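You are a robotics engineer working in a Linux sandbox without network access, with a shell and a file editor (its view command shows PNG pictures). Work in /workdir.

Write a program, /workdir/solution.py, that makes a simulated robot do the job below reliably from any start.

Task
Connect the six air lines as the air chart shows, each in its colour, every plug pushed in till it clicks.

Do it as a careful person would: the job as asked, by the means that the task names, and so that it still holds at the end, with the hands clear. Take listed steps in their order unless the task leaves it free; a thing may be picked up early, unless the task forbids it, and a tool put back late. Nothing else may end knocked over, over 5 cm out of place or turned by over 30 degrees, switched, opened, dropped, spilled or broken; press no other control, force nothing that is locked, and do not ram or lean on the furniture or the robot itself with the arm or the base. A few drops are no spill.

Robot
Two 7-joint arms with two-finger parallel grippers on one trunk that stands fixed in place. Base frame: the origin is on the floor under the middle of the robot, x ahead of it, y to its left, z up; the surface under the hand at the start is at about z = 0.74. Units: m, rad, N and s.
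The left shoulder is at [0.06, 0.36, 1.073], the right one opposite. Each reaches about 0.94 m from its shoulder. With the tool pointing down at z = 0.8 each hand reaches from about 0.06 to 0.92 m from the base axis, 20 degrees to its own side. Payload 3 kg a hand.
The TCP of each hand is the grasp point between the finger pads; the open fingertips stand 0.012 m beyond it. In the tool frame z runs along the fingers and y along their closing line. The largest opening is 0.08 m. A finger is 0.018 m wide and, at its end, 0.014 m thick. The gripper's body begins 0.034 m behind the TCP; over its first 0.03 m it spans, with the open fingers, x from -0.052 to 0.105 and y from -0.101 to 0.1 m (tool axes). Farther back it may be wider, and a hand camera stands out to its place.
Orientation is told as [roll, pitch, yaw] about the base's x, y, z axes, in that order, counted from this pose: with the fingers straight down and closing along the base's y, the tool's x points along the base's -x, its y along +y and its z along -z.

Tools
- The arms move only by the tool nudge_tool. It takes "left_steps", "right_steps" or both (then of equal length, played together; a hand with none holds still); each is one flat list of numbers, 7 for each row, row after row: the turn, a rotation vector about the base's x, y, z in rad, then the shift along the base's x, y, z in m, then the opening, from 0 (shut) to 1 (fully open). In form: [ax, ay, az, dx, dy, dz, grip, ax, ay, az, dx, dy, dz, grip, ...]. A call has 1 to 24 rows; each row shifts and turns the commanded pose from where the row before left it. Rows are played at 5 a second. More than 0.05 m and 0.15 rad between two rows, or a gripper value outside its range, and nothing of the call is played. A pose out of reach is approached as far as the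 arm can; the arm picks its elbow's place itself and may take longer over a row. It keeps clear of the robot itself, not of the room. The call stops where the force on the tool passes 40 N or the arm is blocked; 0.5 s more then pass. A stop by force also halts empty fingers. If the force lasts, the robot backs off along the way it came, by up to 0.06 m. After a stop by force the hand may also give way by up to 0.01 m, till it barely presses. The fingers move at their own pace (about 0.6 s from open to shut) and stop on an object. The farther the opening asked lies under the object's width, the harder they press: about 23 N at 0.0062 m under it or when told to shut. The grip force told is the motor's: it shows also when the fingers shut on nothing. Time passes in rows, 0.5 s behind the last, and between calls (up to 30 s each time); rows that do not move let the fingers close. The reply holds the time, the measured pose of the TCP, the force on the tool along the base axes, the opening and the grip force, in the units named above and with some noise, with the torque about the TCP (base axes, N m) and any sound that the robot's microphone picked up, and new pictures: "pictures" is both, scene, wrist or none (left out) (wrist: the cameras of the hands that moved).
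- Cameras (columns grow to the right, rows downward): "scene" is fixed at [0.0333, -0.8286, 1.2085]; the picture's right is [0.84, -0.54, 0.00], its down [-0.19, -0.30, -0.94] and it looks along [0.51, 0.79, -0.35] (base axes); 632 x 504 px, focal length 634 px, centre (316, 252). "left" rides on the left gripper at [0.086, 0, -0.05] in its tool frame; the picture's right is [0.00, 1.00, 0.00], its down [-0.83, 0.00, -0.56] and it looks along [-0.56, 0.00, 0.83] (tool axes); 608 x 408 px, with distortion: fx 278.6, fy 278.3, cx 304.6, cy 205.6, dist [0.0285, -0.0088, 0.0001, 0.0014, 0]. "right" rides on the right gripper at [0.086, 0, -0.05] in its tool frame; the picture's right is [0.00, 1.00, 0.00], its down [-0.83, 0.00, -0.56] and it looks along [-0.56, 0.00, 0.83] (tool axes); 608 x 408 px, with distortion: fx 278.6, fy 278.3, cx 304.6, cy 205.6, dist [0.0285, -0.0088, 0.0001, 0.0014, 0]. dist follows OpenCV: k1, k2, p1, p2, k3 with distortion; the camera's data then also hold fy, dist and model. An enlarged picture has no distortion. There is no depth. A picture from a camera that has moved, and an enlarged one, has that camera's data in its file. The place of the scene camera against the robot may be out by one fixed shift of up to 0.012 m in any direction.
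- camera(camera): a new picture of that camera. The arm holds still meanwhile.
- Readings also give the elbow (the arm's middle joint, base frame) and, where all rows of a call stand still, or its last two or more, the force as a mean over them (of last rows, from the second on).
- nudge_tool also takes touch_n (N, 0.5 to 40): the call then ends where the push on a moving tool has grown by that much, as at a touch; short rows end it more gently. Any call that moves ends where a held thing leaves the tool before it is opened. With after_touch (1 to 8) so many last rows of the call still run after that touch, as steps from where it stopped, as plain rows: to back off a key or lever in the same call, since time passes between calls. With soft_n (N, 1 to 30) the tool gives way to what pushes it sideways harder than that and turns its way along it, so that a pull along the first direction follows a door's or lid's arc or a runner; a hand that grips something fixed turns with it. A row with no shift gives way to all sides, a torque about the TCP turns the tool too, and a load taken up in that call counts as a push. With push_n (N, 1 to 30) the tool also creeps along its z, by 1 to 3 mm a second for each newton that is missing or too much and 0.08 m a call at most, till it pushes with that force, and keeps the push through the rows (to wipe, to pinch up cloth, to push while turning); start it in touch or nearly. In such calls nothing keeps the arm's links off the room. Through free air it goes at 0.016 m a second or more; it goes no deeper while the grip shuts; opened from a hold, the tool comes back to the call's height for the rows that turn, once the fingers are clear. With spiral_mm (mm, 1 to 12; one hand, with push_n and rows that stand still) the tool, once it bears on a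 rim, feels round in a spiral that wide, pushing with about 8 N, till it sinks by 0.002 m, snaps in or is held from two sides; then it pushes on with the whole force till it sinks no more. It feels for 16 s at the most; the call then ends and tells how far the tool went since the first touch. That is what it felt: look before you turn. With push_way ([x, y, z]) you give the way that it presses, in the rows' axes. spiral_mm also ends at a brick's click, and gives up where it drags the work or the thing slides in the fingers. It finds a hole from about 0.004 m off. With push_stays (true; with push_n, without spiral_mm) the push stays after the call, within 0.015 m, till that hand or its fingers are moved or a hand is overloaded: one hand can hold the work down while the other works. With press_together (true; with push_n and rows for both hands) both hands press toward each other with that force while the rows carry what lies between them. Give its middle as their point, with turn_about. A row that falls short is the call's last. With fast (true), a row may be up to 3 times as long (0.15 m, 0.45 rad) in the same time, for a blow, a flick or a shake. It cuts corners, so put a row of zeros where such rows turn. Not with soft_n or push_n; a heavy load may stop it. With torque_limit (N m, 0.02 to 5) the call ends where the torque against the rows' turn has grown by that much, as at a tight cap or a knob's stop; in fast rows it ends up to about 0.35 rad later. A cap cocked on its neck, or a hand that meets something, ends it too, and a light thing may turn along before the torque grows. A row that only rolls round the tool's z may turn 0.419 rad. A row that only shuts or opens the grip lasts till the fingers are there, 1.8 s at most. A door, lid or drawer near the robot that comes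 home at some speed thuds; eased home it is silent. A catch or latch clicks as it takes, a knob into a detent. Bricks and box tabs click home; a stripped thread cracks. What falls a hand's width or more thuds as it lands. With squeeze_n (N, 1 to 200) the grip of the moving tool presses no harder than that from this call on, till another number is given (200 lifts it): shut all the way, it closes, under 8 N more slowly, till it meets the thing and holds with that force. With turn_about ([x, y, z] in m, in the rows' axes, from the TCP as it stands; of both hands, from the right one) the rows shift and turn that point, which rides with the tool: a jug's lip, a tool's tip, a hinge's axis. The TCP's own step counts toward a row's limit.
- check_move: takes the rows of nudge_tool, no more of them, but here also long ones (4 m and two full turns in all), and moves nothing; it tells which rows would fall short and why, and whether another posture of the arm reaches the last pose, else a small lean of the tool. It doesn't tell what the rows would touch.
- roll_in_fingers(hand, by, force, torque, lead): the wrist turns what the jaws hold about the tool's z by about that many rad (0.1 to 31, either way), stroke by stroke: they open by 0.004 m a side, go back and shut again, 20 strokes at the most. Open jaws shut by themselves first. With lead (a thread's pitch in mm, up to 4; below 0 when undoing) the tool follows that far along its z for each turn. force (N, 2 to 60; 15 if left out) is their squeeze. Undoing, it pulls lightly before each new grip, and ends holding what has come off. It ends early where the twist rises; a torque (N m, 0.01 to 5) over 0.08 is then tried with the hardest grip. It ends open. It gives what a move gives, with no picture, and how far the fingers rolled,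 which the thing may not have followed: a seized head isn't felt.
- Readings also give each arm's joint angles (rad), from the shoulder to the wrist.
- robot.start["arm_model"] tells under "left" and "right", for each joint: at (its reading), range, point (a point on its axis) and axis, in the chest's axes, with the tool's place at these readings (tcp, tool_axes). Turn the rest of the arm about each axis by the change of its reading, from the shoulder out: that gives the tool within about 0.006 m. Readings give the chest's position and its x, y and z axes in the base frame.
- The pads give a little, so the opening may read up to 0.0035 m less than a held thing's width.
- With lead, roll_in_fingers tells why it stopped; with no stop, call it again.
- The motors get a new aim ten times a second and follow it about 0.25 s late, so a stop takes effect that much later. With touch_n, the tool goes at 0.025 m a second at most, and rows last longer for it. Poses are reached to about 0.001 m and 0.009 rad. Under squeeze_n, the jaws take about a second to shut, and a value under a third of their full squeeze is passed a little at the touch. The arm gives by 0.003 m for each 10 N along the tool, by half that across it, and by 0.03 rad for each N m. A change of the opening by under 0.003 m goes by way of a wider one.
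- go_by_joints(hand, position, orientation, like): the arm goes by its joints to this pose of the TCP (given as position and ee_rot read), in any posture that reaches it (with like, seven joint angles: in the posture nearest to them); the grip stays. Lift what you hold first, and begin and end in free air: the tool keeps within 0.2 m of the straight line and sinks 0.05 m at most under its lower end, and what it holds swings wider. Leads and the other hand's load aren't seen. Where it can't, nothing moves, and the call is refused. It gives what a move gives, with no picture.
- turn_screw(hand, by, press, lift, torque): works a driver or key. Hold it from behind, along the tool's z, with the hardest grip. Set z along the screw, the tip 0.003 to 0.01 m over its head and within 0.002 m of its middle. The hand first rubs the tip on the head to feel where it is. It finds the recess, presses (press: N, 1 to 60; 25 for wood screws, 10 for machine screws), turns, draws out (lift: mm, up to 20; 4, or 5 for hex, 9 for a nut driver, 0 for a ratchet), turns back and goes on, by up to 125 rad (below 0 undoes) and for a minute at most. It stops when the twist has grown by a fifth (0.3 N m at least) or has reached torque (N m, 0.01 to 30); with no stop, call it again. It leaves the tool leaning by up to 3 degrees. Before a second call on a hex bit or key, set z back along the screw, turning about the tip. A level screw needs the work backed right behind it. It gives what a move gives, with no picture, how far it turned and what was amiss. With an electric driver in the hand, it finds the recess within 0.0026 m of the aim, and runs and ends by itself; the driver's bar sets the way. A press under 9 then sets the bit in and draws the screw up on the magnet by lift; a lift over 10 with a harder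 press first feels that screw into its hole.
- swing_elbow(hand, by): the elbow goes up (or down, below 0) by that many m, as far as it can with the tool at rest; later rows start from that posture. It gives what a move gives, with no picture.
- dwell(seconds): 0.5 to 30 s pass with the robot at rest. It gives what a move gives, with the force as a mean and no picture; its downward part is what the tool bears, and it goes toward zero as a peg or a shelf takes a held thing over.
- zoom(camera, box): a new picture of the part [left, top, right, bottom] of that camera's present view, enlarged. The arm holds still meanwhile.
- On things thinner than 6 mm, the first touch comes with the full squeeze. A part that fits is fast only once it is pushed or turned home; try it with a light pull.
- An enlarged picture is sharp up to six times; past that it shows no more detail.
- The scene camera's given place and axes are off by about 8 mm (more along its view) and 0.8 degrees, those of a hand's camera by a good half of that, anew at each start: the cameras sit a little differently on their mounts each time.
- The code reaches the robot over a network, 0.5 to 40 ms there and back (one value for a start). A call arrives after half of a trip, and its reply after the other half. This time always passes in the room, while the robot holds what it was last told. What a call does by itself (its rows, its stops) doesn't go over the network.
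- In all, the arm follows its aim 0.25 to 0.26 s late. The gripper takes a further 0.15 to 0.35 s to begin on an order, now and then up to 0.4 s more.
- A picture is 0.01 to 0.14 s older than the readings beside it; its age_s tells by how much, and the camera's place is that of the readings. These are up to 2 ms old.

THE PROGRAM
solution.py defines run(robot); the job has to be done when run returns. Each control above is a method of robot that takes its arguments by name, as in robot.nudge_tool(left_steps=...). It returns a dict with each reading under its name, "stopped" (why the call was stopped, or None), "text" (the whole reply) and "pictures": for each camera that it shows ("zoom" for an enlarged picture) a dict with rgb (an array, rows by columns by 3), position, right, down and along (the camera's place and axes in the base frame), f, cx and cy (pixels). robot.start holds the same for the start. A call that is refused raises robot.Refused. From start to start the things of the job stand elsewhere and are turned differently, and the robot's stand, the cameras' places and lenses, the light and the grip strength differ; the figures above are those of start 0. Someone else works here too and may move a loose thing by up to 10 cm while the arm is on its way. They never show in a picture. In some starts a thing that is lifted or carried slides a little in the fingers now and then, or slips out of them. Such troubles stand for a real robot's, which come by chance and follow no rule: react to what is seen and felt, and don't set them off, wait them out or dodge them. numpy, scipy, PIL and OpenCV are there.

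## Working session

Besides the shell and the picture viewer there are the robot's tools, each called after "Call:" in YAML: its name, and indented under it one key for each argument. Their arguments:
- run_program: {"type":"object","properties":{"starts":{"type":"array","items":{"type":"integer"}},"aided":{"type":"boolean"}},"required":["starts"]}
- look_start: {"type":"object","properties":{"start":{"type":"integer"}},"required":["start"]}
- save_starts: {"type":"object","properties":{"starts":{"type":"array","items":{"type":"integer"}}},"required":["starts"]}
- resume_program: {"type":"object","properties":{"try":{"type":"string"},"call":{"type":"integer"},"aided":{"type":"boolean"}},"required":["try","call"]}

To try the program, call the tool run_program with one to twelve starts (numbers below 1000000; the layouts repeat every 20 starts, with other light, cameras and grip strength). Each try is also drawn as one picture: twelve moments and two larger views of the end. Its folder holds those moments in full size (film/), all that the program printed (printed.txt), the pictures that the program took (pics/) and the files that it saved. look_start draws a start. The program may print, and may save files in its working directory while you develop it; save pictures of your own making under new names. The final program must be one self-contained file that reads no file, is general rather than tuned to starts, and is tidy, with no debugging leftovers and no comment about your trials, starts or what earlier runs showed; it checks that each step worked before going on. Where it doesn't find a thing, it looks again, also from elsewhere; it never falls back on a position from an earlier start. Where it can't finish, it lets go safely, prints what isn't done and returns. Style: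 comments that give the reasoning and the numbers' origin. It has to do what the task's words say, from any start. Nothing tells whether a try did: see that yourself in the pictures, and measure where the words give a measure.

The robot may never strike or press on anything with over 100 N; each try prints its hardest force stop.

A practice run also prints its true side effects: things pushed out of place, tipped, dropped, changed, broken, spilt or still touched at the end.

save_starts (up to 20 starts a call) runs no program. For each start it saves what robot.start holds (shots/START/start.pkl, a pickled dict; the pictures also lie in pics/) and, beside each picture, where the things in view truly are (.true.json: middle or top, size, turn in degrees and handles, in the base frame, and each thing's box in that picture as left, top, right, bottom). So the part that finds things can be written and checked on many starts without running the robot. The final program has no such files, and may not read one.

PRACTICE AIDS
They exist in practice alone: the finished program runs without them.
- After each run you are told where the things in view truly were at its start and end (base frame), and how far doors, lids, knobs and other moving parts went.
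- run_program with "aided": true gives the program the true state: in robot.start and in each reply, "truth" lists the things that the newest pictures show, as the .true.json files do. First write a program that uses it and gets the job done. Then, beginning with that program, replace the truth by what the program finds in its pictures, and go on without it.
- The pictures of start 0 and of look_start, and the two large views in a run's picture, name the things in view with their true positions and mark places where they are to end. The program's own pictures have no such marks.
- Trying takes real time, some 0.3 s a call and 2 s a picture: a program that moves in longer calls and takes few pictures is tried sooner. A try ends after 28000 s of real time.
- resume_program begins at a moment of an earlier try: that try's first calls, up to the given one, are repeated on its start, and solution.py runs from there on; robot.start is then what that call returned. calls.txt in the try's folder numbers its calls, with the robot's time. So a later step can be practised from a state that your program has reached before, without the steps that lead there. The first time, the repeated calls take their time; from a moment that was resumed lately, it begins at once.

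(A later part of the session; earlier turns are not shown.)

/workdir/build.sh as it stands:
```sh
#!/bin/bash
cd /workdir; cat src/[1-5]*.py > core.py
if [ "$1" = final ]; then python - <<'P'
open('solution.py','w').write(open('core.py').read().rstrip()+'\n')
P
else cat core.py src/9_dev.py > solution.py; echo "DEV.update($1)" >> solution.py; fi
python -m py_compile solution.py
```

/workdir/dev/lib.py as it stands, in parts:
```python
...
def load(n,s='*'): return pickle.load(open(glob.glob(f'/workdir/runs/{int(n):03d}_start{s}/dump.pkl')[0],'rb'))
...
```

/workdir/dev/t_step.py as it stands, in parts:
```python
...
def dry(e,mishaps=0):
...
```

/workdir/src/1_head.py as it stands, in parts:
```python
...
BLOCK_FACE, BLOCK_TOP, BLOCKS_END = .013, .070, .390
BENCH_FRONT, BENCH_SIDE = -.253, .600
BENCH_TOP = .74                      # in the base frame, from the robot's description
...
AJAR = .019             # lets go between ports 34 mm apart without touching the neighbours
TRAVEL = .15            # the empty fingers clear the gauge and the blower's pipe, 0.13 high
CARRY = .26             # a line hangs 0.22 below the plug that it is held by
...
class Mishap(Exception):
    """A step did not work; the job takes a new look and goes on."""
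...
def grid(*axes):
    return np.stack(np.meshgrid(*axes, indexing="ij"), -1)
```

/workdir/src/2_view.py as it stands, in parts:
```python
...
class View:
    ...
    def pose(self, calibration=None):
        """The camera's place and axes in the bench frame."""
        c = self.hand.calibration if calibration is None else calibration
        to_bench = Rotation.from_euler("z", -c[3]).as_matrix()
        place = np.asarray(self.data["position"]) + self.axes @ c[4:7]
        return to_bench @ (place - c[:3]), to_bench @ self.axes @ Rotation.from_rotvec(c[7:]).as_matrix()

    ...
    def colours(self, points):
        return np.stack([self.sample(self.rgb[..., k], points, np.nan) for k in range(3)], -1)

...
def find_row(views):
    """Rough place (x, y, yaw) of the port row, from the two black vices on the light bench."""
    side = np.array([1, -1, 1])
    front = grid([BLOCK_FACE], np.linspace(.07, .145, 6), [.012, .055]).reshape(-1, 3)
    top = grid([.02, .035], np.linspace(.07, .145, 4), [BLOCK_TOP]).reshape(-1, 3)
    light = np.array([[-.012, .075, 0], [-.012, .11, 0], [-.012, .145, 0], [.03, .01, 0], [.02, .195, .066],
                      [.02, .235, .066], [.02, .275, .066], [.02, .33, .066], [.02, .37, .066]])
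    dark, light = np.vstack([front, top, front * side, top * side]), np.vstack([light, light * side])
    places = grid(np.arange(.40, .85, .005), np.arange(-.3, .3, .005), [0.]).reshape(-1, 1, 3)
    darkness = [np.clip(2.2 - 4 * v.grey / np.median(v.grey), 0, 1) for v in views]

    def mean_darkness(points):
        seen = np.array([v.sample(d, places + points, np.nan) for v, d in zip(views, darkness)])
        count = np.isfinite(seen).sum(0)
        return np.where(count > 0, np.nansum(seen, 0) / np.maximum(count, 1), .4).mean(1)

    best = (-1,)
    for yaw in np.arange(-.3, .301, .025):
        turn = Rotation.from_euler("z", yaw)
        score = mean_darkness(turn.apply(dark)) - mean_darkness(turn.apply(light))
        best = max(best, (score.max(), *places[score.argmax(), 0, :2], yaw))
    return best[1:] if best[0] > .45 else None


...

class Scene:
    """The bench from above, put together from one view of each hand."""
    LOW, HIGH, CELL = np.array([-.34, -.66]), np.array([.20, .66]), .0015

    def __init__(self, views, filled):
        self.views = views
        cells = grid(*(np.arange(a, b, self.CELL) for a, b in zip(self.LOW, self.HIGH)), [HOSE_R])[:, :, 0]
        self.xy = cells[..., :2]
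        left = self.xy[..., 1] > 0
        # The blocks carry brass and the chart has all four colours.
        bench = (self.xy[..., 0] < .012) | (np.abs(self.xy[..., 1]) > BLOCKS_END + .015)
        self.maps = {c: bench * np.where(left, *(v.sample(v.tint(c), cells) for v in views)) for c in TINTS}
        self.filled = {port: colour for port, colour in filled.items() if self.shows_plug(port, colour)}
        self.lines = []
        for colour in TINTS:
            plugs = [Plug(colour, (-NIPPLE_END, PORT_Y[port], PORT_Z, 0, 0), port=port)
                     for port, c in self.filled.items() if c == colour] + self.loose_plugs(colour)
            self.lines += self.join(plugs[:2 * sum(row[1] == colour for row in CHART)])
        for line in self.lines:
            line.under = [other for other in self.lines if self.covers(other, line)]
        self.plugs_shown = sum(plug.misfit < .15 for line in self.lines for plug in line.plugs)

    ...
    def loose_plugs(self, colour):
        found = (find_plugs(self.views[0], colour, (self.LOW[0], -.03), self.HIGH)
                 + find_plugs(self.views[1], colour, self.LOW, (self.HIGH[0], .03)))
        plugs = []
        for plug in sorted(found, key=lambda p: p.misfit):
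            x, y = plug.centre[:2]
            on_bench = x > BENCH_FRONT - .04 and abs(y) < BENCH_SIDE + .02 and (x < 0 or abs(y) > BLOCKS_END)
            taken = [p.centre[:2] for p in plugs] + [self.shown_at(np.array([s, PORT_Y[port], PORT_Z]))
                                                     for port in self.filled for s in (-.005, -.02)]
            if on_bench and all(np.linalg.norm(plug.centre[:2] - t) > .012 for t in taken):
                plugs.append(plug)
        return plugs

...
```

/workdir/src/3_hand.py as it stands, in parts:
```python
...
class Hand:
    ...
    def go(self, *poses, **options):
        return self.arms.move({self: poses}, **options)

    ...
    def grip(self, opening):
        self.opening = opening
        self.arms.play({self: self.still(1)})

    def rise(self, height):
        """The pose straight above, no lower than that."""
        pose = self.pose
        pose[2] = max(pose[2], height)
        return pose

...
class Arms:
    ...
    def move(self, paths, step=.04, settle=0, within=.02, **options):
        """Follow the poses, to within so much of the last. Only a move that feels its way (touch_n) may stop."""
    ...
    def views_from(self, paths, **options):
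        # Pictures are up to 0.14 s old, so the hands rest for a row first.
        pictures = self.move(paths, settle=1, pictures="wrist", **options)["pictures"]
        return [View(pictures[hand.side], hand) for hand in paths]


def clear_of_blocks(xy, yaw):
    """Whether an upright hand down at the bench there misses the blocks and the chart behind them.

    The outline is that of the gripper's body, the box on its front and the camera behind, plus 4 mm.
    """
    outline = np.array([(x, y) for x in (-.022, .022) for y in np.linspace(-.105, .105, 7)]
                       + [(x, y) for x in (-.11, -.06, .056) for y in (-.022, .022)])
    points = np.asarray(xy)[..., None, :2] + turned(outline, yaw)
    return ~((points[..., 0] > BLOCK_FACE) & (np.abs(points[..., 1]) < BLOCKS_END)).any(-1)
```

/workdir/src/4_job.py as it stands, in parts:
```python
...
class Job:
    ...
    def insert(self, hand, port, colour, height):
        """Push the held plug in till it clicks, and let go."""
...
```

```bash
cd /workdir; cat src/4_job.py
```

```text
# ---------------------------------------------------------------- the job

LANE = -.07         # lines are carried here, so that one that slips lands on the bench
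LOW = SLEEVE_R + GRIP_DEPTH
ROOMY, BLOCKED = 10, 150        # mm2 of other things under the fingers
MOST_STEPS, MOST_MISHAPS = 30, 12       # for one line, which takes 2 steps, and 1 for each line in its way


def ports_of(row):
    """The two ports of a chart row, the left one first."""
    return sorted((row[0], row[2]), key=lambda port: -PORT_Y[port])


def work_zone(row):
    """The stretch of the bench (from y, to y) that a line takes up while it is being connected."""
    y = PORT_Y[ports_of(row)[0]]
    return y - .195, y + .035


def in_zone(points, zone):
    return ((points[..., 1] > zone[0]) & (points[..., 1] < zone[1]) & (points[..., 0] < .01)).any(-1)


class Job:
    def __init__(self, robot):
        self.arms = Arms(robot)
        self.left, self.right = self.hands = self.arms.hands
        self.filled = {}            # port: colour of the plug latched in it
        self.failures = []          # where a grasp has failed since a line was last moved
        self.spots = {colour: [] for colour in TINTS}       # where lines have been laid aside
        self.refuge = None          # where the thing in the hand is laid down if a step fails

    def hand_for(self, row):
        return self.left if PORT_Y[row[0]] > 0 else self.right

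    def other(self, hand):
        return self.right if hand is self.left else self.left

    def done(self, row):
        return row[0] in self.filled and row[2] in self.filled

    # ---- survey

    def survey(self):
        """Find the port row, then calibrate each hand's camera on its own ports."""
        for x, y, z in ((.52, 0, .36), (.45, -.05, .38), (.58, .05, .34)):
            for hand in self.hands:
                hand.calibration = np.r_[0, 0, BENCH_TOP, np.zeros(7)]
            views = self.arms.views_from({h: [h.rise(.3), (x, y - .04 + .3 * h.outward, z, 0, .35, 0)]
                                          for h in self.hands}, within=np.inf)
            row = find_row(views)
            if row is None:
                continue
            for hand, view in zip(self.hands, views):
                hand.calibration[[0, 1, 3]] = row
                bench = grid(np.arange(-.2, -.02, .01), np.arange(-.55, .55, .01), [0.])
                hand.bench_tint = np.nanmedian(chroma(view.colours(bench)).reshape(-1, 2), 0)
            # Turning the hand about all three axes is what shows the camera's shift on its seat.
            # Close to the robot the wrist is almost straight, and a full tilt would flip it over.
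            tilt = np.clip((row[0] - .40) / .28, .35, 1)
            # A view that an arm doesn't quite reach serves as well: its picture comes with its true pose.
            shots = [self.arms.views_from({h: [aimed_at(np.array([0, .22 * h.outward, PORT_Z]), distance,
                                                        (tilt * roll, tilt * pitch, yaw))]
                                           for h in self.hands}, within=np.inf)
                     for distance, roll, pitch, yaw in ((.25, 0, -.1, 0), (.17, 0, -.55, 0), (.2, .35, -.3, .5),
                                                        (.2, -.35, -.35, .45), (.2, -.35, -.3, -.5),
                                                        (.2, .35, -.35, -.45))]
            for hand in self.hands:
                hand.unwind()
            if all(calibrate(hand, own) for hand, own in zip(self.hands, zip(*shots))):
                return
        raise Stuck("the ports were not found")

    def look(self, first=0):
        """The whole bench from 0.4 above; from up to two other places as well, if not all plugs show."""
        scenes = []
        for hand in self.hands:
            hand.opening = .004         # open fingers would hide the bench beside the blocks
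        for x, y, z in np.roll([(-.09, .28, .32), (-.10, .21, .35), (-.11, .36, .33)], -first, axis=0):
            paths = {h: [h.rise(TRAVEL), (x, y * h.outward, z, 0, .38, 0)] for h in self.hands}
            scenes.append(Scene(self.arms.views_from(paths, within=.1), self.filled))
            if scenes[-1].plugs_shown == len(PORT_Y):
                break
        scene = max(scenes, key=lambda scene: scene.plugs_shown)
        self.filled = scene.filled
        return scene

    # ---- taking hold

    def crowding(self, scene, hand, grip):
        """How hard a grip is to take: the area (mm2) of other things where the fingers go."""
        yaw = hand.yaw_for(grip)
        if yaw is None:
            return np.inf
        inner = grip.radius + SPARE
        # A connected hose stands off the bench; between the fingers it would be caught behind the pads.
        raised = [scene.shown_at(np.r_[p, HOSE_R], PORT_Z - .005) for line in scene.lines
                  if not line.loose and line.colour != grip.colour for p in line.course[::3]
                  if np.linalg.norm(p - grip.point[:2]) < .06]
        if raised and (np.abs(turned(raised - grip.point[:2], -yaw)) < [.013, inner + .009]).all(1).any():
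            return np.inf
        cells = 0
        for colour, shown in scene.maps.items():
            # On the map the thing itself is shifted by its height and blurred by a few mm.
            centre, gap = (scene.shown_at(grip.point), .0045) if colour == grip.colour else (grip.point[:2], .001)
            across = np.arange(grip.radius + gap, inner + .0151, scene.CELL)
            fingers = grid(np.arange(-.0095, .0096, scene.CELL), np.r_[across, -across])
            cells += np.sum(shown[scene.cell(centre + turned(fingers, yaw))] > .5)
        failed = sum(np.linalg.norm(grip.point - p) < .012 for p in self.failures)
        return cells * (1000 * scene.CELL) ** 2 + BLOCKED * failed

    def best_grip(self, scene, hands, grips):
        """The hand and grip with the most room; if there is little to choose, the first hand and a sleeve."""
        choices = [(hand, grip) for hand in hands for grip in grips]
        costs = [self.crowding(scene, hand, grip) + (0 if grip.plug else ROOMY + 100 * grip.back)
                 + 3 * ROOMY * hands.index(hand) for hand, grip in choices]
        if min(costs, default=np.inf) == np.inf:
            raise Mishap("a line shows no place where it can be gripped")
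        return choices[np.argmin(costs)]

    def take(self, hand, guess):
        """Look closely at a grip and close the fingers on it. Returns the grip as it lay."""
        self.failures.append(guess.point)
        yaw, over = hand.yaw_for(guess), guess.point
        hand.opening = 2 * (guess.radius + SPARE)
        make_way = {self.other(hand): [upright((-.12, -.47 * hand.outward, .33))]}
        if guess.plug:
            # Two views 60 mm apart give the plug's height, in case it rests on something.
            aside = min((over + sign * .06 * heading(yaw + np.pi / 2) for sign in (1, -1)),
                        key=lambda p: p[0] - 10 * hand.reaches(p))
            self.arms.move({hand: [upright(aside, yaw, TRAVEL + .03)], **make_way})
            plug = locate_plug([hand.view_from(upright(aside, yaw, .11)),
                                hand.view_from(upright(over, yaw, .11), upright(over, yaw, .085))], guess.plug)
            grip = plug and sleeve_of(plug)
        else:
            self.arms.move({hand: [upright(over, yaw, TRAVEL + .03)], **make_way})
            grip = locate_hose(hand.view_from(upright(over, yaw, .085)), guess)
        if grip is None or np.linalg.norm(grip.point[:2] - over[:2]) > .02:
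            raise Mishap(f"the {guess.colour} line is not where it was seen")
        # A plug that doesn't lie level is gripped at its slant, so that it is level once the hand is upright.
        pitch = -np.clip(grip.plug.rise, -.25, .25) if grip.plug and abs(grip.plug.rise) > .045 else 0.
        yaw = hand.yaw_for(grip, leeway=.002 - BLOCK_TOP * max(pitch, 0))
        if yaw is None:
            raise Mishap(f"the hand has no room at the {grip.colour} line")
        x, y, _ = grip.point + GRIP_DEPTH * pitch * heading(yaw)
        z = max(grip.point[2] + GRIP_DEPTH, LOW + .009 * abs(pitch))        # a slanted finger's corner is lower
        hand.go((x, y, max(z + .016, .06), 0, pitch, yaw), (x, y, z + .016, 0, pitch, yaw), step=.025)
        if hand.go((x, y, z, 0, pitch, yaw), step=.002, touch_n=4)["stopped"] and hand.pose[2] > z + .0025:
            raise Mishap(f"a finger came down on something beside the {grip.colour} line")
        hand.grip(0)
        # The pads give, so the opening reads about 1 mm under the true width.
        if abs(hand.reading("width") - (2 * grip.radius - .001)) > .002:
            hand.grip(2 * (grip.radius + SPARE))
            raise Mishap(f"the fingers did not close on the {grip.colour} line alone")
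        self.refuge, self.failures = hand.pose, []
        return grip

    def take_plug(self, hand, guess):
        """Returns how high the TCP must be for the plug in its fingers to be level with the ports."""
        plug, pose = self.take(hand, guess).plug, hand.pose
        return PORT_Z - Rotation.from_euler("xyz", pose[3:]).inv().apply(plug.centre - pose[:3])[2]

    def tow(self, hand, *poses):
        """Move a held line that could be caught, giving up at a quarter of the pull that a latch takes."""
        if hand.go(*poses, step=.01, touch_n=10)["stopped"]:
            self.failures.append(self.refuge[:3] - [0, 0, GRIP_DEPTH])
            raise Mishap("a line is caught on something")

    def lift_line(self, hand, wary=False):
        """Lift a whole line clear. The hand moves ahead as it rises, so the far plug doesn't drag."""
        pose = hand.pose
        ahead = heading(pose[5]) * (1 if hand.reaches(pose[:3] + .06 * heading(pose[5])) else 0)
        way = [upright(pose[:3] + s * ahead, pose[5], z) for s, z in ((0, .07), (.015, .13), (.06, .22), (.06, CARRY))]
        if wary:
            self.tow(hand, *way)
        else:
            hand.go(*way, step=.02)

    def carry(self, hand, to):
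        pose = hand.pose
        same_end = min(pose[1] * hand.outward, to[1] * hand.outward) > BLOCKS_END + .05
        way = [] if same_end else [upright((LANE, pose[1], CARRY), pose[5]), upright((LANE, to[1], CARRY), to[5])]
        hand.go(*way, to, step=.025, settle=2)

    def set_down(self, hand, pose):
        hand.go(upright(pose, pose[5], .03), step=.02)
        hand.go(upright(pose, pose[5], LOW + .001), step=.002, touch_n=4)
        hand.grip(hand.reading("width") + 2 * SPARE)
        hand.go(hand.rise(.06), step=.02)

    # ---- moving a line out of the way

    def free_spot(self, scene, line, grip, hand, user, zones):
        """Where to lay a line: the pose of the hand that holds it by that grip.

        The spot is outside the first of the zones. If it can be, it is also clear of other lines,
        within reach of the hand that will connect the line, outside the later zones, and not one
        that the line had to be moved from before.
        """
        own = np.zeros(scene.xy.shape[:2], bool)
        own[scene.cell(line.course)] = True
        own = ndimage.distance_transform_edt(~own) * scene.CELL < .014
        others = np.any([(m > .5) & ~(own & (c in (line.colour, "yellow"))) for c, m in scene.maps.items()], 0)
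        room = ndimage.distance_transform_edt(~ndimage.binary_opening(others, np.ones((2, 2)))) * scene.CELL
        # At rest a line is a U, 0.09 between its plugs and 0.165 from their tips to the bend.
        side = line.side(grip.point, grip.yaw)
        outline = np.array([(u, side * v) for u in np.linspace(-.115, .034, 9) for v in np.linspace(0, .09, 5)]
                           + [(-.132, side * .045)])
        places = grid(np.arange(-.22, .17, .01), np.arange(-.57, .571, .01)).reshape(-1, 2)
        best = (np.inf, None)
        for yaw in (0, np.pi / 2, -np.pi / 2):
            points = places[:, None] + turned(outline, yaw)
            held = places - turned([grip.back, 0], yaw)
            first = places + turned([0, max(side, 0) * .09], yaw)
            inside = np.minimum(points[..., 0] - BENCH_FRONT, BENCH_SIDE - np.abs(points[..., 1]))
            gap = room[scene.cell(points)].min(1)
            ok = ((inside.min(1) > -.02) & (inside[:, outline[:, 0] > -.05].min(1) > .035)
                  & ~((points[..., 0] > -.01) & (np.abs(points[..., 1]) < BLOCKS_END + .03)).any(1)
                  & (points[..., 0].max(1) < .17) & ~in_zone(points, (zones[0][0] - .025, zones[0][1] + .025))
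                  & hand.can_stand(held, yaw) & hand.reaches(held + .07 * heading(yaw)[:2]))
            handy = np.all([user.can_stand(first + slack, yaw) for slack in ([0, 0], [.012, .012], [.012, -.012])], 0)
            cost = (sum(in_zone(points, (a - .02, b + .02)) for a, b in zones[1:]) + .3 * (yaw != 0)
                    + 30 * np.clip(.04 - gap, 0, None) + 10 * (gap < .015) + 5 * ~handy
                    + 15 * np.clip(.01 - inside.min(1), 0, None)
                    + sum(3 * (np.linalg.norm(held - xy, axis=1) < .03) for xy in self.spots[line.colour])
                    + .5 * np.linalg.norm(held - grip.point[:2], axis=1) + np.where(ok, 0, np.inf))
            if cost.min() < best[0]:
                best = (cost.min(), upright((*held[cost.argmin()], 0), yaw))
        return best[1]

    def move_aside(self, scene, line, user, zones):
        hand, grip = self.best_grip(scene, [user, self.other(user)], line.grips)
        spot = self.free_spot(scene, line, grip, hand, user, zones)
        if spot is None:
            raise Mishap(f"there is no room to lay a {line.colour} line aside")
        self.take(hand, grip)
        self.lift_line(hand, wary=bool(line.under))
        self.lay_line(hand, spot)
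        self.spots[line.colour].append(spot[:2])

    def lay_line(self, hand, spot):
        """The lift in reverse, which leaves the line in its natural U."""
        yaw, ahead = spot[5], heading(spot[5])
        self.carry(hand, upright(spot[:3] + .06 * ahead, yaw, CARRY))
        self.refuge = spot
        hand.go(*(upright(spot[:3] + s * ahead, yaw, z) for s, z in ((.06, .22), (.02, .13), (0, .07))), step=.02)
        self.set_down(hand, spot)

    def draw_back(self, scene, hand, line, anchor, goal):
        """Swing the free end of a line that is in one port away from the blocks, by its hose."""
        side = np.sign(PORT_Y[goal] - PORT_Y[anchor])
        port = np.array([BOOT_END - NIPPLE_END, PORT_Y[anchor]])
        target = np.array([-.11, PORT_Y[anchor] + .145 * side, .9 * side])      # the widest U that stays put
        spots = {}
        for grip in line.grips:
            for flip in (0, np.pi) * (not grip.plug):
                turn = target[2] - grip.end[2]
                reach = target[:2] + turned(grip.point[:2] - grip.end[:2], turn) - port
                slack = .9 * (HOSE_LENGTH - grip.back)
                spot = upright((*port + reach * min(1, slack / np.linalg.norm(reach)), 0), grip.yaw + flip + turn)
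                if hand.can_stand(spot, spot[5]) and abs(hand.wrapped(spot[5]) - hand.wrapped(grip.yaw + flip)) < 2.5:
                    spots[Grip(grip.colour, grip.point, grip.yaw + flip, grip.end, back=grip.back)] = spot
        _, grip = self.best_grip(scene, [hand], list(spots))
        self.take(hand, grip)
        pose, spot = hand.pose, spots[grip]
        self.tow(hand, upright(pose, pose[5], .055), upright(spot, spot[5], .055))
        self.set_down(hand, spot)

    # ---- plugging in

    def insert(self, hand, port, colour, height):
        """Push the held plug in till it clicks, and let go."""
        y, inward = PORT_Y[port], heading(hand.calibration[3]).tolist()
        hand.go(upright((-NOSE - .012, y, height)), step=.02)
        # The joints stick by up to 1 mm when they reverse, so the aim is trimmed while creeping forward.
        for gap in (.007, .004, .002):
            if hand.go(upright((-NOSE - gap, y, height)), step=.002, touch_n=6)["stopped"]:
                break
        self.arms.heard = ""
        # The seal and the latch take 12 N. The push is aimed past the seat, so that it ends by force.
        for force in (17, 21, 24):
            hand.go(np.r_[-NOSE + .027, hand.pose[1:]], step=.0013, touch_n=force)
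            if "snap" not in self.arms.heard and hand.pose[0] < -NOSE + .005:       # on the rim
                self.arms.play({hand: hand.still(4)}, push_n=9, spiral_mm=4, push_way=inward)
            if "snap" in self.arms.heard:
                break
            self.arms.play({hand: hand.still(4)}, soft_n=2)                         # sheds side load
        else:
            # A latch holds over 40 N, the seal alone far less: what stays in under 20 N is latched.
            if not hand.go(np.r_[-NOSE - .015, hand.pose[1:]], step=.0013, touch_n=20)["stopped"]:
                raise Mishap(f"the plug did not latch in port {port}")
        self.filled[port] = colour
        seated = hand.pose
        hand.grip(AJAR)
        hand.go(upright(seated[:3] - [.004, 0, 0], z=seated[2] + .02), upright(seated[:3] - [.02, 0, 0], z=.11), step=.02)

    def connect_first(self, hand, grip, port):
        """Bring a line to the left one of its ports.

        The line is laid out sideways, well back from the ports, and then slid forward: its free plug
        lags behind and ends up 0.05 to 0.1 out from the blocks, where the hand has room to take it.
        """
        height, y = self.take_plug(hand, grip), PORT_Y[port]
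        self.lift_line(hand)
        self.carry(hand, upright((-.11, y - .06, CARRY)))
        self.refuge = upright((-.09, y, 0))
        hand.go(upright((-.11, y - .06, .21)), upright((-.12, y, .11)), upright((-.12, y, .055)), step=.015, settle=1)
        hand.go(upright((-.06, y, .05)), step=.015)
        self.insert(hand, port, grip.colour, height)

    def connect_second(self, hand, grip, port):
        height = self.take_plug(hand, grip)
        pose, x = hand.pose, -NOSE - .012
        self.tow(hand, upright(pose, pose[5], .05), upright((min(pose[0], x - .02), pose[1], .08)),
                 upright((x - .01, PORT_Y[port], .08)))
        self.insert(hand, port, grip.colour, height)

    # ---- choosing what to do

    def step(self, index, scene, mishaps):
        """Do the next thing that the chart's row of that number needs."""
        row = CHART[index]
        hand, colour, ports = self.hand_for(row), row[1], ports_of(row)
        loose = [line for line in scene.lines if line.loose]
        # Of two lines of one colour, the left one is for the left ports.
        row_of = {}
        for c in TINTS:
            rows = [i for i, r in enumerate(CHART) if r[1] == c and not self.filled.keys() & ports_of(r)]
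            lines = sorted((line for line in loose if line.colour == c), key=lambda line: -len(line.plugs))[:len(rows)]
            row_of.update(zip(sorted(lines, key=lambda line: -line.course[:, 1].mean()), rows))

        def clear_away(line):
            """Move that line aside, or first the one that lies on it."""
            passed = [line]
            while above := [o for o in passed[-1].under if o.loose and o not in passed]:
                passed.append(above[0])
            own = row_of.get(passed[-1], index)
            self.move_aside(scene, passed[-1], self.hand_for(CHART[own]),
                            [work_zone(r) for r in CHART[index:max(own, index + 1)]])

        if self.filled.keys() & ports:
            anchor, goal = ports if ports[0] in self.filled else ports[::-1]
            line = next(line for line in scene.lines if any(p.port == anchor for p in line.plugs))
            grip = next((g for g in line.grips if g.plug), None)
            near = [o for o in loose if o in line.under
                    or grip and np.linalg.norm(o.course - grip.point[:2], axis=1).min() < .03]
            if near:
                return clear_away(near[0])
            if grip is None and mishaps % 3 < 2:
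                raise Mishap(f"the free plug of the {colour} line was not found")
            if grip is None or self.crowding(scene, hand, grip) >= BLOCKED:
                return self.draw_back(scene, hand, line, anchor, goal)
            return self.connect_second(hand, grip, goal)
        line = next((line for line, i in row_of.items() if i == index), None)
        if line is None:
            raise Mishap(f"no loose {colour} line was found")
        in_the_way = [o for o in loose if o is not line and in_zone(o.course, work_zone(row))]
        if in_the_way:
            return clear_away(in_the_way[0])
        grip = line.grips[0]
        if (line.under or line.side(grip.point, grip.yaw) > 0 or self.crowding(scene, hand, grip) > ROOMY
                or abs(hand.yaw_for(grip) - grip.yaw) > .06):
            return clear_away(line)
        return self.connect_first(hand, grip, ports[0])

    def let_go(self, hand, patient):
        """After a mishap: lay down what the hand still holds, or if that has failed too, lower it where it is."""
        if hand.holding and patient and hand.pose[2] > CARRY - .03:
            self.lay_line(hand, self.refuge)
        elif hand.holding and patient:
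            self.tow(hand, hand.rise(.06), upright(self.refuge, self.refuge[5], .06))
            self.set_down(hand, self.refuge)
        elif hand.holding:
            hand.go(upright(hand.pose, hand.pose[5], LOW), step=.005, touch_n=4)
        if hand.opening == 0:
            hand.grip(AJAR)
        # A hose that has got in behind the pads shows as a pull; wider fingers drop it.
        if hand.pose[2] < .1 and hand.go(hand.rise(.1), step=.01, touch_n=6)["stopped"]:
            hand.grip(2 * OPEN)

    def connect_all(self):
        """Look, do one step, and so on. The last look confirms that every plug is still in its port."""
        steps, mishaps = [0] * len(CHART), [0] * len(CHART)
        index = in_a_row = 0        # mishaps since the last look
        while in_a_row < 5:
            try:
                for hand in self.hands if in_a_row else []:
                    self.let_go(hand, patient=in_a_row == 1)
                    hand.unwind()
                scene, in_a_row = self.look(mishaps[index]), 0
                to_do = [i for i, row in enumerate(CHART)
                         if not self.done(row) and steps[i] < MOST_STEPS and mishaps[i] < MOST_MISHAPS]
                if not to_do:
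                    return
                index = to_do[0]
                steps[index] += 1
                self.step(index, scene, mishaps[index])
            except Mishap as mishap:
                print(f"Trying again: {mishap}.")
                mishaps[index] += 1
                in_a_row += 1
        raise Stuck("the arms cannot move as they should")


def run(robot):
    job = Job(robot)
    try:
        job.survey()
        job.connect_all()
    except (Stuck, Mishap) as trouble:
        print(f"Stopped: {trouble}.")
        for hand in job.hands:
            with suppress(Mishap):
                job.let_go(hand, patient=False)
                hand.unwind()
    for row in CHART:
        if not job.done(row):
            print(f"Not done: the {row[1]} line from {row[0]} to {row[2]}.")
    if all(map(job.done, CHART)):
        print("All six lines are connected.")
```

```bash
cd /workdir; cp -r src /tmp/src_before; cat dev/lib.py dev/t_step.py dev/t_cal.py; ls runs | tail -30; nproc
```

```text
import sys,pickle,glob,time; sys.path.insert(0,'/workdir')
from core import *
np.set_printoptions(precision=4,suppress=True,linewidth=170)
class H:
    def __init__(s,cal,tint=None,side=None): s.calibration=np.array(cal,float); s.bench_tint=tint; s.side=side
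def unpack(d): return View({**d['data'],'rgb':cv2.imdecode(d['data']['rgb'],1)[:,:,::-1]},H(d['cal'],d['tint'],d['side']))
def img(d): return cv2.imdecode(d['data']['rgb'],1)
def load(n,s='*'): return pickle.load(open(glob.glob(f'/workdir/runs/{int(n):03d}_start{s}/dump.pkl')[0],'rb'))
def scene(e): return Scene([unpack(v) for v in e[1]],e[2])
def draw(s,scale=1.0,yr=(.66,-.66),marks=True):
    cells=grid(np.arange(.2,-.34,-.001/scale),np.arange(yr[0],yr[1],-.001/scale),[HOSE_R])[:,:,0]
    im=np.nan_to_num(np.where(cells[...,1:2]>0,*(v.colours(cells) for v in s.views)))[:,:,::-1].astype(np.uint8).copy()
    px=lambda p:(int((yr[0]-p[1])*1000*scale),int((.2-p[0])*1000*scale))
    for l in s.lines if marks else []:
        for p in l.course[::3]: cv2.circle(im,px(p),0,(255,255,255),-1)
        for k,p in enumerate(l.plugs):
            if p.port: continue
            cv2.line(im,px(p.at(0)),px(p.at(.04)),(255,0,255) if k else (255,255,0),1);cv2.putText(im,'%d'%(p.misfit*100),px(p.at(.045)),0,.35,(0,0,0))
        if l.under: cv2.putText(im,l.colour[0]+'<'+''.join(o.colour[0] for o in l.under),px(l.course.mean(0)),0,.45,(0,0,0),1)
    return im
# dry-run the decision step on all recorded scenes
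import sys; sys.path.insert(0,'dev')
from lib import *
import core
class R: start={'left_joint angles':[0]*7,'right_joint angles':[0]*7}
class Did(Exception): pass
def dry(e,mishaps=0):
    j=Job(R); vs=[]
    for h,d in zip(j.hands,e[1]):
        h.calibration=d['cal']; h.bench_tint=d['tint']; v=unpack(d); v.hand=h; vs.append(v)
    s=Scene(vs,e[2]); j.filled=s.filled
    out=[]
    fs=j.free_spot
    def spot(*a): r=fs(*a); out.append('spot %s'%(None if r is None else r[[0,1,5]].round(2))); return r
    j.free_spot=spot
    def take(h,g): out.append('%s takes %s %s %d back %.3f crowd %.0f'%(h.side,g.colour,(g.point[:2]*1000).round(),np.degrees(g.yaw),g.back,j.crowding(s,h,g))); raise Did
    j.take=take
    todo=[i for i,r in enumerate(CHART) if not j.done(r)]
    if len(s.filled)!=len(e[2]): out.append('LOST %s'%(set(e[2])-set(s.filled)))
    if todo:
        try: j.step(todo[0],s,mishaps)
        except Did: pass
        except Mishap as m: out.append('MISHAP %s'%m)
    return s,' '.join(l.colour[0]+str(len(l.plugs))+''.join('<'+o.colour[0] for o in l.under) for l in s.lines),out
if __name__=='__main__':
    D=load(sys.argv[1],sys.argv[2])
    for i,e in enumerate(D):
        if e[0]=='scene' and (len(sys.argv)<4 or str(i) in sys.argv[3:]): print(i,*dry(e)[1:])
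import sys; sys.path.insert(0,'/workdir/dev')
from lib import *
import core
def test(run,s):
    D=load(run,s); row=None
    for i,e in enumerate(D[:9]):
        if e[0]=='row':
            vs=[unpack(d) for d in e[1]]
            for v in vs: v.hand.calibration=np.r_[0,0,.74,np.zeros(7)]
            row=find_row(vs)
        if e[0]=='cal':
            vs=[unpack(d) for d in e[1]]; h=vs[0].hand
            for v in vs: v.hand=h
            h.calibration=np.r_[row[0],row[1],.74,row[2],np.zeros(6)]
            ok=calibrate(h,vs); B=[find_bores(v) for v in vs]
            r=np.concatenate([(v.project(PORTS[list(b)])-list(b.values())).ravel() for v,b in zip(vs,B) if b])
            print(run,s,i,h.side[0],ok,[len(b) for b in B],'inl %.2f'%np.mean(np.abs(r)<.6),'med %.2f'%np.median(np.abs(r)),(h.calibration*1000).round(1)[:7])
for a in sys.argv[1:]: test(*a.split(':'))
014_start2
015_start2
016_start0
016_start3
016_start4
016_start5
016_start6
016_start7
016_start8
016_start9
017_start26
017_start30
017_start31
017_start32
017_start33
017_start34
017_start35
017_start36
017_start37
017_start38
017_start39
017_start41
018_start6
019_start42
019_start45
019_start46
019_start50
019_start51
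019_start56
020_start8
2
```

```bash
cd /workdir; ./build.sh "inhand=True, offset=0."; 
cat > dev/t_all.py <<'E'
import sys,glob,re; sys.path.insert(0,'dev')
from t_step import *
for d in sorted(glob.glob('runs/01[79]_start*')):
    n,s=re.match(r'runs/(\d+)_start(\d+)',d).groups()
    if int(s)%2!=int(sys.argv[1]): continue
    D=load(n,s); sc=[(i,e) for i,e in enumerate(D) if e[0]=='scene']
    for i,e in sc[:5]:
        r=dry(e); print(n,s,i,r[0].plugs_shown,*r[1:],flush=True)
E
(python dev/t_all.py 0 > /tmp/a0.txt 2>&1 & python dev/t_all.py 1 > /tmp/a1.txt 2>&1; wait)
python - <<'P'
import re
def sub(f,a,b):
    s=open(f).read(); assert s.count(a)==1,(f,a,s.count(a)); open(f,'w').write(s.replace(a,b))
sub('src/3_hand.py','''        # Pictures are up to 0.14 s old, so the hands rest for a row first.
        pictures = self.move(paths, settle=1,''','''        # A picture is up to 0.14 s older than the pose told with it, and a hand creeps for a second after a move.
        pictures = self.move(paths, settle=5,''')
sub('src/3_hand.py','''    outline = np.array([(x, y) for x in (-.022, .022) for y in np.linspace(-.105, .105, 7)]
                       + [(x, y) for x in (-.11, -.06, .056) for y in (-.022, .022)])
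''','''    outline = np.vstack([grid([-.022, .022], np.linspace(-.105, .105, 15)).reshape(-1, 2),
                         grid(np.linspace(-.11, .056, 12), [-.022, 0, .022]).reshape(-1, 2)])
''')
sub('src/2_view.py','''    darkness = [np.clip(2.2 - 4 * v.grey / np.median(v.grey), 0, 1) for v in views]
''','''    darkness = [np.clip(2.2 - 4 * v.grey / np.median(v.grey), 0, 1) for v in views]
    for d in darkness:      # the shut fingers, with their black pads, fill the picture's lower middle
        height, width = d.shape
        d[int(.63 * height):, int(.41 * width):int(.59 * width)] = np.nan
''')
sub('src/4_job.py','''        for x, y, z in ((.52, 0, .36), (.45, -.05, .38), (.58, .05, .34)):
            for hand in self.hands:
                hand.calibration = np.r_[0, 0, BENCH_TOP, np.zeros(7)]
''','''        for x, y, z in ((.56, 0, .36), (.48, -.06, .38), (.64, .06, .34), (.52, 0, .40)):
            for hand in self.hands:
                hand.calibration, hand.opening = np.r_[0, 0, BENCH_TOP, np.zeros(7)], NARROW
''')
sub('src/4_job.py','''            hand.opening = .004         # open fingers would hide the bench beside the blocks
''','''            hand.opening = NARROW
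''')
sub('src/1_head.py','''TRAVEL = .15 ''','''NARROW = .004           # for looking about: open fingers would hide the bench beside the blocks
TRAVEL = .15 ''')
sub('src/4_job.py','''        if hand.go((x, y, z, 0, pitch, yaw), step=.002, touch_n=4)["stopped"] and hand.pose[2] > z + .0025:
            raise Mishap(f"a finger came down on something beside the {grip.colour} line")
''','''        if hand.go((x, y, z, 0, pitch, yaw), step=.002, touch_n=4)["stopped"]:
            if hand.pose[2] > z + .0025:
                raise Mishap(f"the hand came down on something beside the {grip.colour} line")
            hand.go(hand.rise(hand.pose[2] + .0015), step=.002)     # so that the closing fingers don't scrape
''')
sub('src/2_view.py','''        # The blocks carry brass and the chart has all four colours.
        bench = (self.xy[..., 0] < .012) | (np.abs(self.xy[..., 1]) > BLOCKS_END + .015)
        self.maps = {c: bench * np.where''','''        bench = off_the_blocks(self.xy, .012)
        self.maps = {c: bench * np.where''')
sub('src/2_view.py','''abs(y) < BENCH_SIDE + .02 and (x < 0 or abs(y) > BLOCKS_END)''','''abs(y) < BENCH_SIDE + .02 and off_the_blocks(plug.centre, 0)''')
sub('src/2_view.py','''class Scene:
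''','''def off_the_blocks(xy, limit):
    """Whether a place is before the blocks (x under the limit), beside them, or in the gap between the vices.

    Elsewhere colours mean nothing: the blocks carry brass and the chart has all four.
    """
    x, y = xy[..., 0], np.abs(xy[..., 1])
    return (x < limit) | (y > BLOCKS_END + limit) | ((y < .045) & (x < .06))


class Scene:
''')
P
./build.sh "inhand=True, offset=0."
(python dev/t_all.py 0 > /tmp/b0.txt 2>&1 & python dev/t_all.py 1 > /tmp/b1.txt 2>&1; wait)
diff /tmp/a0.txt /tmp/b0.txt; diff /tmp/a1.txt /tmp/b1.txt; wc -l /tmp/b?.txt
```

```text
31,35c31,35
< 019 46 3 12 r2 r2 g2 g2<b b2 y2 ['spot [-0.05  0.5   0.  ]', 'left takes red [-31. 404.] -19 back 0.000 crowd 0']
< 019 46 5 12 r2 r2 g2 g2<b b2 y2 ['spot [-0.05  0.5   0.  ]', 'left takes red [-32. 404.] -19 back 0.000 crowd 0']
< 019 46 8 11 r2 r2 g2 g2<b b2 y2 ['spot [ 0.03  0.46 -1.57]', 'left takes blue [-145.  110.] 5 back 0.000 crowd 0']
< 019 46 11 11 r2 r2 g2 g2 b2 y1 ['spot [-0.14 -0.04  0.  ]', 'left takes green [-91. 233.] -3 back 0.000 crowd 0']
< 019 46 14 11 r2 r2 g2 g2 b2 y2 ['left takes blue [105. 450.] -96 back 0.000 crowd 0']
---
> 019 46 3 12 r2 r2 g2 g2<b b2 y2 ['spot [-0.06  0.41  0.  ]', 'left takes red [-60. 319.] -19 back 0.000 crowd 0']
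> 019 46 5 12 r2 r2 g2 g2<b b2 y2 ['spot [-0.06  0.41  0.  ]', 'left takes red [-61. 319.] -18 back 0.000 crowd 0']
> 019 46 8 12 r2 r2 g2 g2<b b2 y2 ['spot [ 0.03  0.46 -1.57]', 'left takes blue [-145.  110.] 5 back 0.000 crowd 0']
> 019 46 11 12 r2 r2 g2 g2 b2 y2 ['spot [-0.14 -0.04  0.  ]', 'left takes green [-91. 233.] -3 back 0.000 crowd 0']
> 019 46 14 12 r2 r2 g2 g2 b2 y2 ['left takes blue [105. 450.] -96 back 0.000 crowd 0']
  45 /tmp/b0.txt
  40 /tmp/b1.txt
  85 total
```

```bash
cd /workdir; ./build.sh "inhand=True, offset=0., drops=0.06"; tail -3 solution.py
```

```text
    L('real', round(_time.time() - t0), 'cpu', round(_time.process_time()))
    pickle.dump(_dump, open('dump.pkl', 'wb'))
DEV.update(inhand=True, offset=0., drops=0.06)
```

Call:
run_program:
  starts: [60,61,62,63,66,79]

```text
start 60: the program ran to its end; ended at 862 s after 371 calls; force stops 0; side effects: none; picture: runs/021_start60/film.png
truly, at the start (base frame, m): blue air line middle [0.315, 0.012, 0.744]; blue air plug middle [0.413, 0.034, 0.747], turned -104.0 degrees; blue air plug middle [0.391, -0.054, 0.747], turned -104.0 degrees; red air line middle [0.518, 0.391, 0.744]; red air plug middle [0.617, 0.407, 0.747], turned -108.0 degrees; red air plug middle [0.59, 0.321, 0.747], turned -107.0 degrees; green air line middle [0.415, 0.139, 0.744]; green air plug middle [0.499, 0.194, 0.747], turned -84.0 degrees; green air plug middle [0.508, 0.104, 0.747], turned -84.0 degrees; red air line middle [0.342, -0.308, 0.746]; red air plug middle [0.434, -0.272, 0.747], turned -94.0 degrees; red air plug middle [0.427, -0.353, 0.747], turned -90.0 degrees; green air line middle [0.408, -0.326, 0.744]; green air plug middle [0.509, -0.327, 0.747], turned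 -118.0 degrees; green air plug middle [0.466, -0.407, 0.747], turned -117.0 degrees; yellow air line middle [0.345, -0.184, 0.744]
truly, at the end (base frame, m): blue air line middle [0.453, 0.21, 0.768]; blue air plug middle [0.542, 0.25, 0.776], turned -90.0 degrees; blue air plug middle [0.542, 0.169, 0.776], turned -90.0 degrees; red air line middle [0.454, 0.082, 0.768]; red air plug middle [0.542, 0.135, 0.776], turned -90.0 degrees; red air plug middle [0.542, 0.029, 0.776], turned -90.0 degrees; green air line middle [0.454, 0.044, 0.771]; green air plug middle [0.542, 0.101, 0.776], turned -90.0 degrees; green air plug middle [0.542, -0.015, 0.776], turned -90.0 degrees; red air line middle [0.458, -0.26, 0.768]; red air plug middle [0.542, -0.185, 0.776], turned -89.0 degrees; red air plug middle [0.542, -0.335, 0.776], turned -91.0 degrees; green air line middle [0.452, -0.265, 0.771]; green air plug middle [0.542, -0.229, 0.776], turned -90.0 degrees; green air plug middle [0.542, -0.301, 0.776], turned -90.0 degrees; yellow air line middle [0.453, -0.409, 0.769]
Trying again: a line slipped out of the fingers.
Trying again: a line slipped out of the fingers.
All six lines are connected.

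start 61: the program ran to its end; ended at 1298 s after 520 calls; force stops 0; side effects: none; picture: runs/021_start61/film.png
truly, at the start (base frame, m): blue air line middle [0.42, 0.014, 0.748]; blue air plug middle [0.473, 0.094, 0.747], turned -59.0 degrees; blue air plug middle [0.508, 0.043, 0.747], turned -45.0 degrees; red air line middle [0.437, 0.398, 0.744]; red air plug middle [0.503, 0.474, 0.747], turned -68.0 degrees; red air plug middle [0.537, 0.39, 0.747], turned -68.0 degrees; green air line middle [0.458, 0.166, 0.744]; green air plug middle [0.507, 0.251, 0.747], turned -55.0 degrees; green air plug middle [0.56, 0.177, 0.747], turned -55.0 degrees; red air line middle [0.434, -0.097, 0.748]; red air plug middle [0.531, -0.069, 0.747], turned -101.0 degrees; red air plug middle [0.511, -0.158, 0.747], turned -101.0 degrees; green air line middle [0.352, -0.258, 0.743]; green air plug middle [0.441, -0.211, 0.747], turned -89.0 degrees; green air plug middle [0.442, -0.301, 0.747], turned -89.0 degrees; yellow air line middle [0.362, -0.051, 0.745]
truly, at the end (base frame, m): blue air line middle [0.503, 0.31, 0.769]; blue air plug middle [0.592, 0.35, 0.776], turned -90.0 degrees; blue air plug middle [0.592, 0.269, 0.776], turned -90.0 degrees; red air line middle [0.504, 0.183, 0.766]; red air plug middle [0.592, 0.235, 0.776], turned -90.0 degrees; red air plug middle [0.592, 0.129, 0.776], turned -90.0 degrees; green air line middle [0.504, 0.147, 0.769]; green air plug middle [0.592, 0.201, 0.776], turned -90.0 degrees; green air plug middle [0.592, 0.085, 0.776], turned -90.0 degrees; red air line middle [0.507, -0.161, 0.769]; red air plug middle [0.592, -0.086, 0.776], turned -88.0 degrees; red air plug middle [0.59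, -0.235, 0.775], turned -90.0 degrees; green air line middle [0.501, -0.17, 0.771]; green air plug middle [0.592, -0.129, 0.776], turned -90.0 degrees; green air plug middle [0.586, -0.215, 0.749], turned -90.0 degrees; yellow air line middle [0.503, -0.309, 0.769]
Trying again: a line slipped out of the fingers.
Trying again: a line slipped out of the fingers.
Trying again: a line slipped out of the fingers.
Trying again: a line slipped out of the fingers.
Trying again: a line slipped out of the fingers.
Trying again: the hand came down on something beside the green line.
Trying again: the hand came down on something beside the green line.
Trying again: the hand came down on something beside the green line.
Trying again: the hand came down on something beside the green line.
Trying again: the hand came down on something beside the green line.
Trying again: the hand came down on something beside the green line.
Trying again: the hand came down on something beside the green line.
Trying again: the hand came down on something beside the green line.
Trying again: the hand came down on something beside the green line.
Trying again: a line shows no place where it can be gripped.
Trying again: the hand came down on something beside the green line.
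Trying again: a line slipped out of the fingers.
Trying again: a line slipped out of the fingers.
Not done: the green line from 3 to VICE B OPEN.

start 62: the program ran to its end; ended at 831 s after 359 calls; force stops 0; side effects: none; picture: runs/021_start62/film.png
truly, at the start (base frame, m): blue air line middle [0.513, 0.108, 0.744]; blue air plug middle [0.599, 0.16, 0.747], turned -86.0 degrees; blue air plug middle [0.606, 0.07, 0.747], turned -86.0 degrees; red air line middle [0.545, 0.487, 0.744]; red air plug middle [0.641, 0.513, 0.747], turned -102.0 degrees; red air plug middle [0.623, 0.425, 0.747], turned -101.0 degrees; green air line middle [0.43, 0.385, 0.744]; green air plug middle [0.53, 0.398, 0.747], turned -110.0 degrees; green air plug middle [0.499, 0.313, 0.747], turned -110.0 degrees; red air line middle [0.403, -0.057, 0.743]; red air plug middle [0.499, -0.028, 0.748], turned -100.0 degrees; red air plug middle [0.483, -0.118, 0.747], turned -101.0 degrees; green air line middle [0.509, -0.224, 0.744]; green air plug middle [0.59, -0.165, 0.747], turned -81.0 degrees; green air plug middle [0.604, -0.254, 0.747], turned -81.0 degrees; yellow air line middle [0.513, -0.04, 0.744]
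truly, at the end (base frame, m): blue air line middle [0.553, 0.359, 0.77]; blue air plug middle [0.642, 0.4, 0.776], turned -90.0 degrees; blue air plug middle [0.642, 0.319, 0.776], turned -90.0 degrees; red air line middle [0.554, 0.232, 0.768]; red air plug middle [0.642, 0.285, 0.776], turned -90.0 degrees; red air plug middle [0.642, 0.179, 0.776], turned -90.0 degrees; green air line middle [0.554, 0.193, 0.77]; green air plug middle [0.642, 0.251, 0.776], turned -90.0 degrees; green air plug middle [0.642, 0.135, 0.776], turned -90.0 degrees; red air line middle [0.557, -0.109, 0.768]; red air plug middle [0.642, -0.035, 0.776], turned -89.0 degrees; red air plug middle [0.641, -0.184, 0.775], turned -92.0 degrees; green air line middle [0.552, -0.115, 0.771]; green air plug middle [0.642, -0.079, 0.776], turned -90.0 degrees; green air plug middle [0.642, -0.151, 0.776], turned -90.0 degrees; yellow air line middle [0.553, -0.259, 0.768]
Trying again: a line slipped out of the fingers.
Trying again: a line slipped out of the fingers.
Trying again: a line slipped out of the fingers.
All six lines are connected.

start 63: the program ran to its end; ended at 765 s after 335 calls; force stops 0; side effects: none; picture: runs/021_start63/film.png
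truly, at the start (base frame, m): blue air line middle [0.376, -0.017, 0.746]; blue air plug middle [0.44, 0.059, 0.747], turned -67.0 degrees; blue air plug middle [0.475, -0.021, 0.747], turned -66.0 degrees; red air line middle [0.439, 0.401, 0.744]; red air plug middle [0.53, 0.441, 0.747], turned -93.0 degrees; red air plug middle [0.525, 0.351, 0.747], turned -93.0 degrees; green air line middle [0.455, 0.246, 0.744]; green air plug middle [0.553, 0.263, 0.747], turned -107.0 degrees; green air plug middle [0.527, 0.177, 0.747], turned -107.0 degrees; red air line middle [0.423, -0.216, 0.744]; red air plug middle [0.522, -0.231, 0.747], turned -126.0 degrees; red air plug middle [0.47, -0.304, 0.747], turned -126.0 degrees; green air line middle [0.465, -0.396, 0.744]; green air plug middle [0.559, -0.359, 0.747], turned -96.0 degrees; green air plug middle [0.55, -0.449, 0.747], turned -96.0 degrees; yellow air line middle [0.475, -0.034, 0.744]
truly, at the end (base frame, m): blue air line middle [0.503, 0.26, 0.77]; blue air plug middle [0.592, 0.3, 0.776], turned -90.0 degrees; blue air plug middle [0.592, 0.219, 0.776], turned -90.0 degrees; red air line middle [0.504, 0.133, 0.767]; red air plug middle [0.592, 0.185, 0.776], turned -90.0 degrees; red air plug middle [0.592, 0.079, 0.776], turned -90.0 degrees; green air line middle [0.504, 0.094, 0.769]; green air plug middle [0.592, 0.151, 0.776], turned -90.0 degrees; green air plug middle [0.592, 0.035, 0.776], turned -90.0 degrees; red air line middle [0.508, -0.21, 0.767]; red air plug middle [0.592, -0.135, 0.776], turned -89.0 degrees; red air plug middle [0.592, -0.285, 0.776], turned -90.0 degrees; green air line middle [0.502, -0.215, 0.771]; green air plug middle [0.592, -0.179, 0.776], turned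 -90.0 degrees; green air plug middle [0.592, -0.251, 0.776], turned -90.0 degrees; yellow air line middle [0.503, -0.359, 0.769]
Trying again: a line slipped out of the fingers.
Trying again: a line slipped out of the fingers.
Trying again: a line slipped out of the fingers.
All six lines are connected.

start 66: the program ran to its end; ended at 1103 s after 416 calls; force stops 0; side effects: none; picture: runs/021_start66/film.png
truly, at the start (base frame, m): blue air line middle [0.279, 0.044, 0.746]; blue air plug middle [0.371, 0.062, 0.747], turned -105.0 degrees; blue air plug middle [0.365, 0.011, 0.747], turned -84.0 degrees; red air line middle [0.381, 0.288, 0.744]; red air plug middle [0.48, 0.302, 0.747], turned -109.0 degrees; red air plug middle [0.452, 0.217, 0.747], turned -109.0 degrees; green air line middle [0.329, 0.095, 0.744]; green air plug middle [0.421, 0.134, 0.747], turned -94.0 degrees; green air plug middle [0.415, 0.044, 0.747], turned -94.0 degrees; red air line middle [0.319, -0.342, 0.744]; red air plug middle [0.373, -0.258, 0.747], turned -59.0 degrees; red air plug middle [0.419, -0.335, 0.747], turned -59.0 degrees; green air line middle [0.301, -0.49, 0.744]; green air plug middle [0.357, -0.407, 0.747], turned -61.0 degrees; green air plug middle [0.4, -0.486, 0.747], turned -61.0 degrees; yellow air line middle [0.406, -0.069, 0.744]
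truly, at the end (base frame, m): blue air line middle [0.403, 0.21, 0.771]; blue air plug middle [0.492, 0.25, 0.776], turned -90.0 degrees; blue air plug middle [0.492, 0.169, 0.776], turned -90.0 degrees; red air line middle [0.404, 0.083, 0.767]; red air plug middle [0.492, 0.135, 0.776], turned -91.0 degrees; red air plug middle [0.492, 0.029, 0.776], turned -90.0 degrees; green air line middle [0.404, 0.044, 0.769]; green air plug middle [0.492, 0.101, 0.776], turned -90.0 degrees; green air plug middle [0.492, -0.015, 0.775], turned -90.0 degrees; red air line middle [0.408, -0.26, 0.766]; red air plug middle [0.492, -0.185, 0.776], turned -89.0 degrees; red air plug middle [0.492, -0.334, 0.776], turned -92.0 degrees; green air line middle [0.394, -0.265, 0.77]; green air plug middle [0.492, -0.229, 0.776], turned -90.0 degrees; green air plug middle [0.472, -0.325, 0.75], turned -100.0 degrees; yellow air line middle [0.403, -0.409, 0.768]
Trying again: a line slipped out of the fingers.
Trying again: the hand came down on something beside the green line.
Trying again: the hand has no room at the green line.
Trying again: the free plug of the green line was not found.
Trying again: the free plug of the green line was not found.
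Trying again: the hand came down on something beside the green line.
Trying again: the free plug of the green line was not found.
Trying again: the free plug of the green line was not found.
Trying again: the fingers did not close on the green line alone.
Trying again: the free plug of the green line was not found.
Trying again: the free plug of the green line was not found.
Trying again: the hand came down on something beside the green line.
Trying again: a line slipped out of the fingers.
Not done: the green line from 3 to VICE B OPEN.

start 79: the program ran to its end; ended at 695 s after 308 calls; force stops 0; side effects: none; picture: runs/021_start79/film.png
truly, at the start (base frame, m): blue air line middle [0.504, 0.185, 0.744]; blue air plug middle [0.607, 0.199, 0.747], turned -108.0 degrees; blue air plug middle [0.565, 0.104, 0.747], turned -115.0 degrees; red air line middle [0.664, 0.492, 0.744]; red air plug middle [0.758, 0.528, 0.747], turned -96.0 degrees; red air plug middle [0.749, 0.438, 0.747], turned -96.0 degrees; green air line middle [0.521, 0.201, 0.753]; green air plug middle [0.571, 0.283, 0.747], turned -57.0 degrees; green air plug middle [0.608, 0.234, 0.748], turned -42.0 degrees; red air line middle [0.542, -0.137, 0.744]; red air plug middle [0.622, -0.077, 0.747], turned -80.0 degrees; red air plug middle [0.638, -0.166, 0.747], turned -80.0 degrees; green air line middle [0.461, -0.342, 0.744]; green air plug middle [0.554, -0.304, 0.747], turned -95.0 degrees; green air plug middle [0.547, -0.393, 0.747], turned -95.0 degrees; yellow air line middle [0.495, 0.066, 0.744]
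truly, at the end (base frame, m): blue air line middle [0.603, 0.31, 0.768]; blue air plug middle [0.692, 0.35, 0.776], turned -90.0 degrees; blue air plug middle [0.692, 0.269, 0.776], turned -90.0 degrees; red air line middle [0.604, 0.182, 0.768]; red air plug middle [0.692, 0.235, 0.776], turned -90.0 degrees; red air plug middle [0.692, 0.129, 0.776], turned -90.0 degrees; green air line middle [0.604, 0.144, 0.77]; green air plug middle [0.692, 0.201, 0.776], turned -90.0 degrees; green air plug middle [0.692, 0.085, 0.776], turned -90.0 degrees; red air line middle [0.608, -0.16, 0.767]; red air plug middle [0.692, -0.085, 0.776], turned -89.0 degrees; red air plug middle [0.692, -0.235, 0.776], turned -90.0 degrees; green air line middle [0.602, -0.165, 0.771]; green air plug middle [0.692, -0.129, 0.776], turned -90.0 degrees; green air plug middle [0.692, -0.201, 0.776], turned -90.0 degrees; yellow air line middle [0.603, -0.309, 0.769]
Trying again: a line slipped out of the fingers.
All six lines are connected.
```

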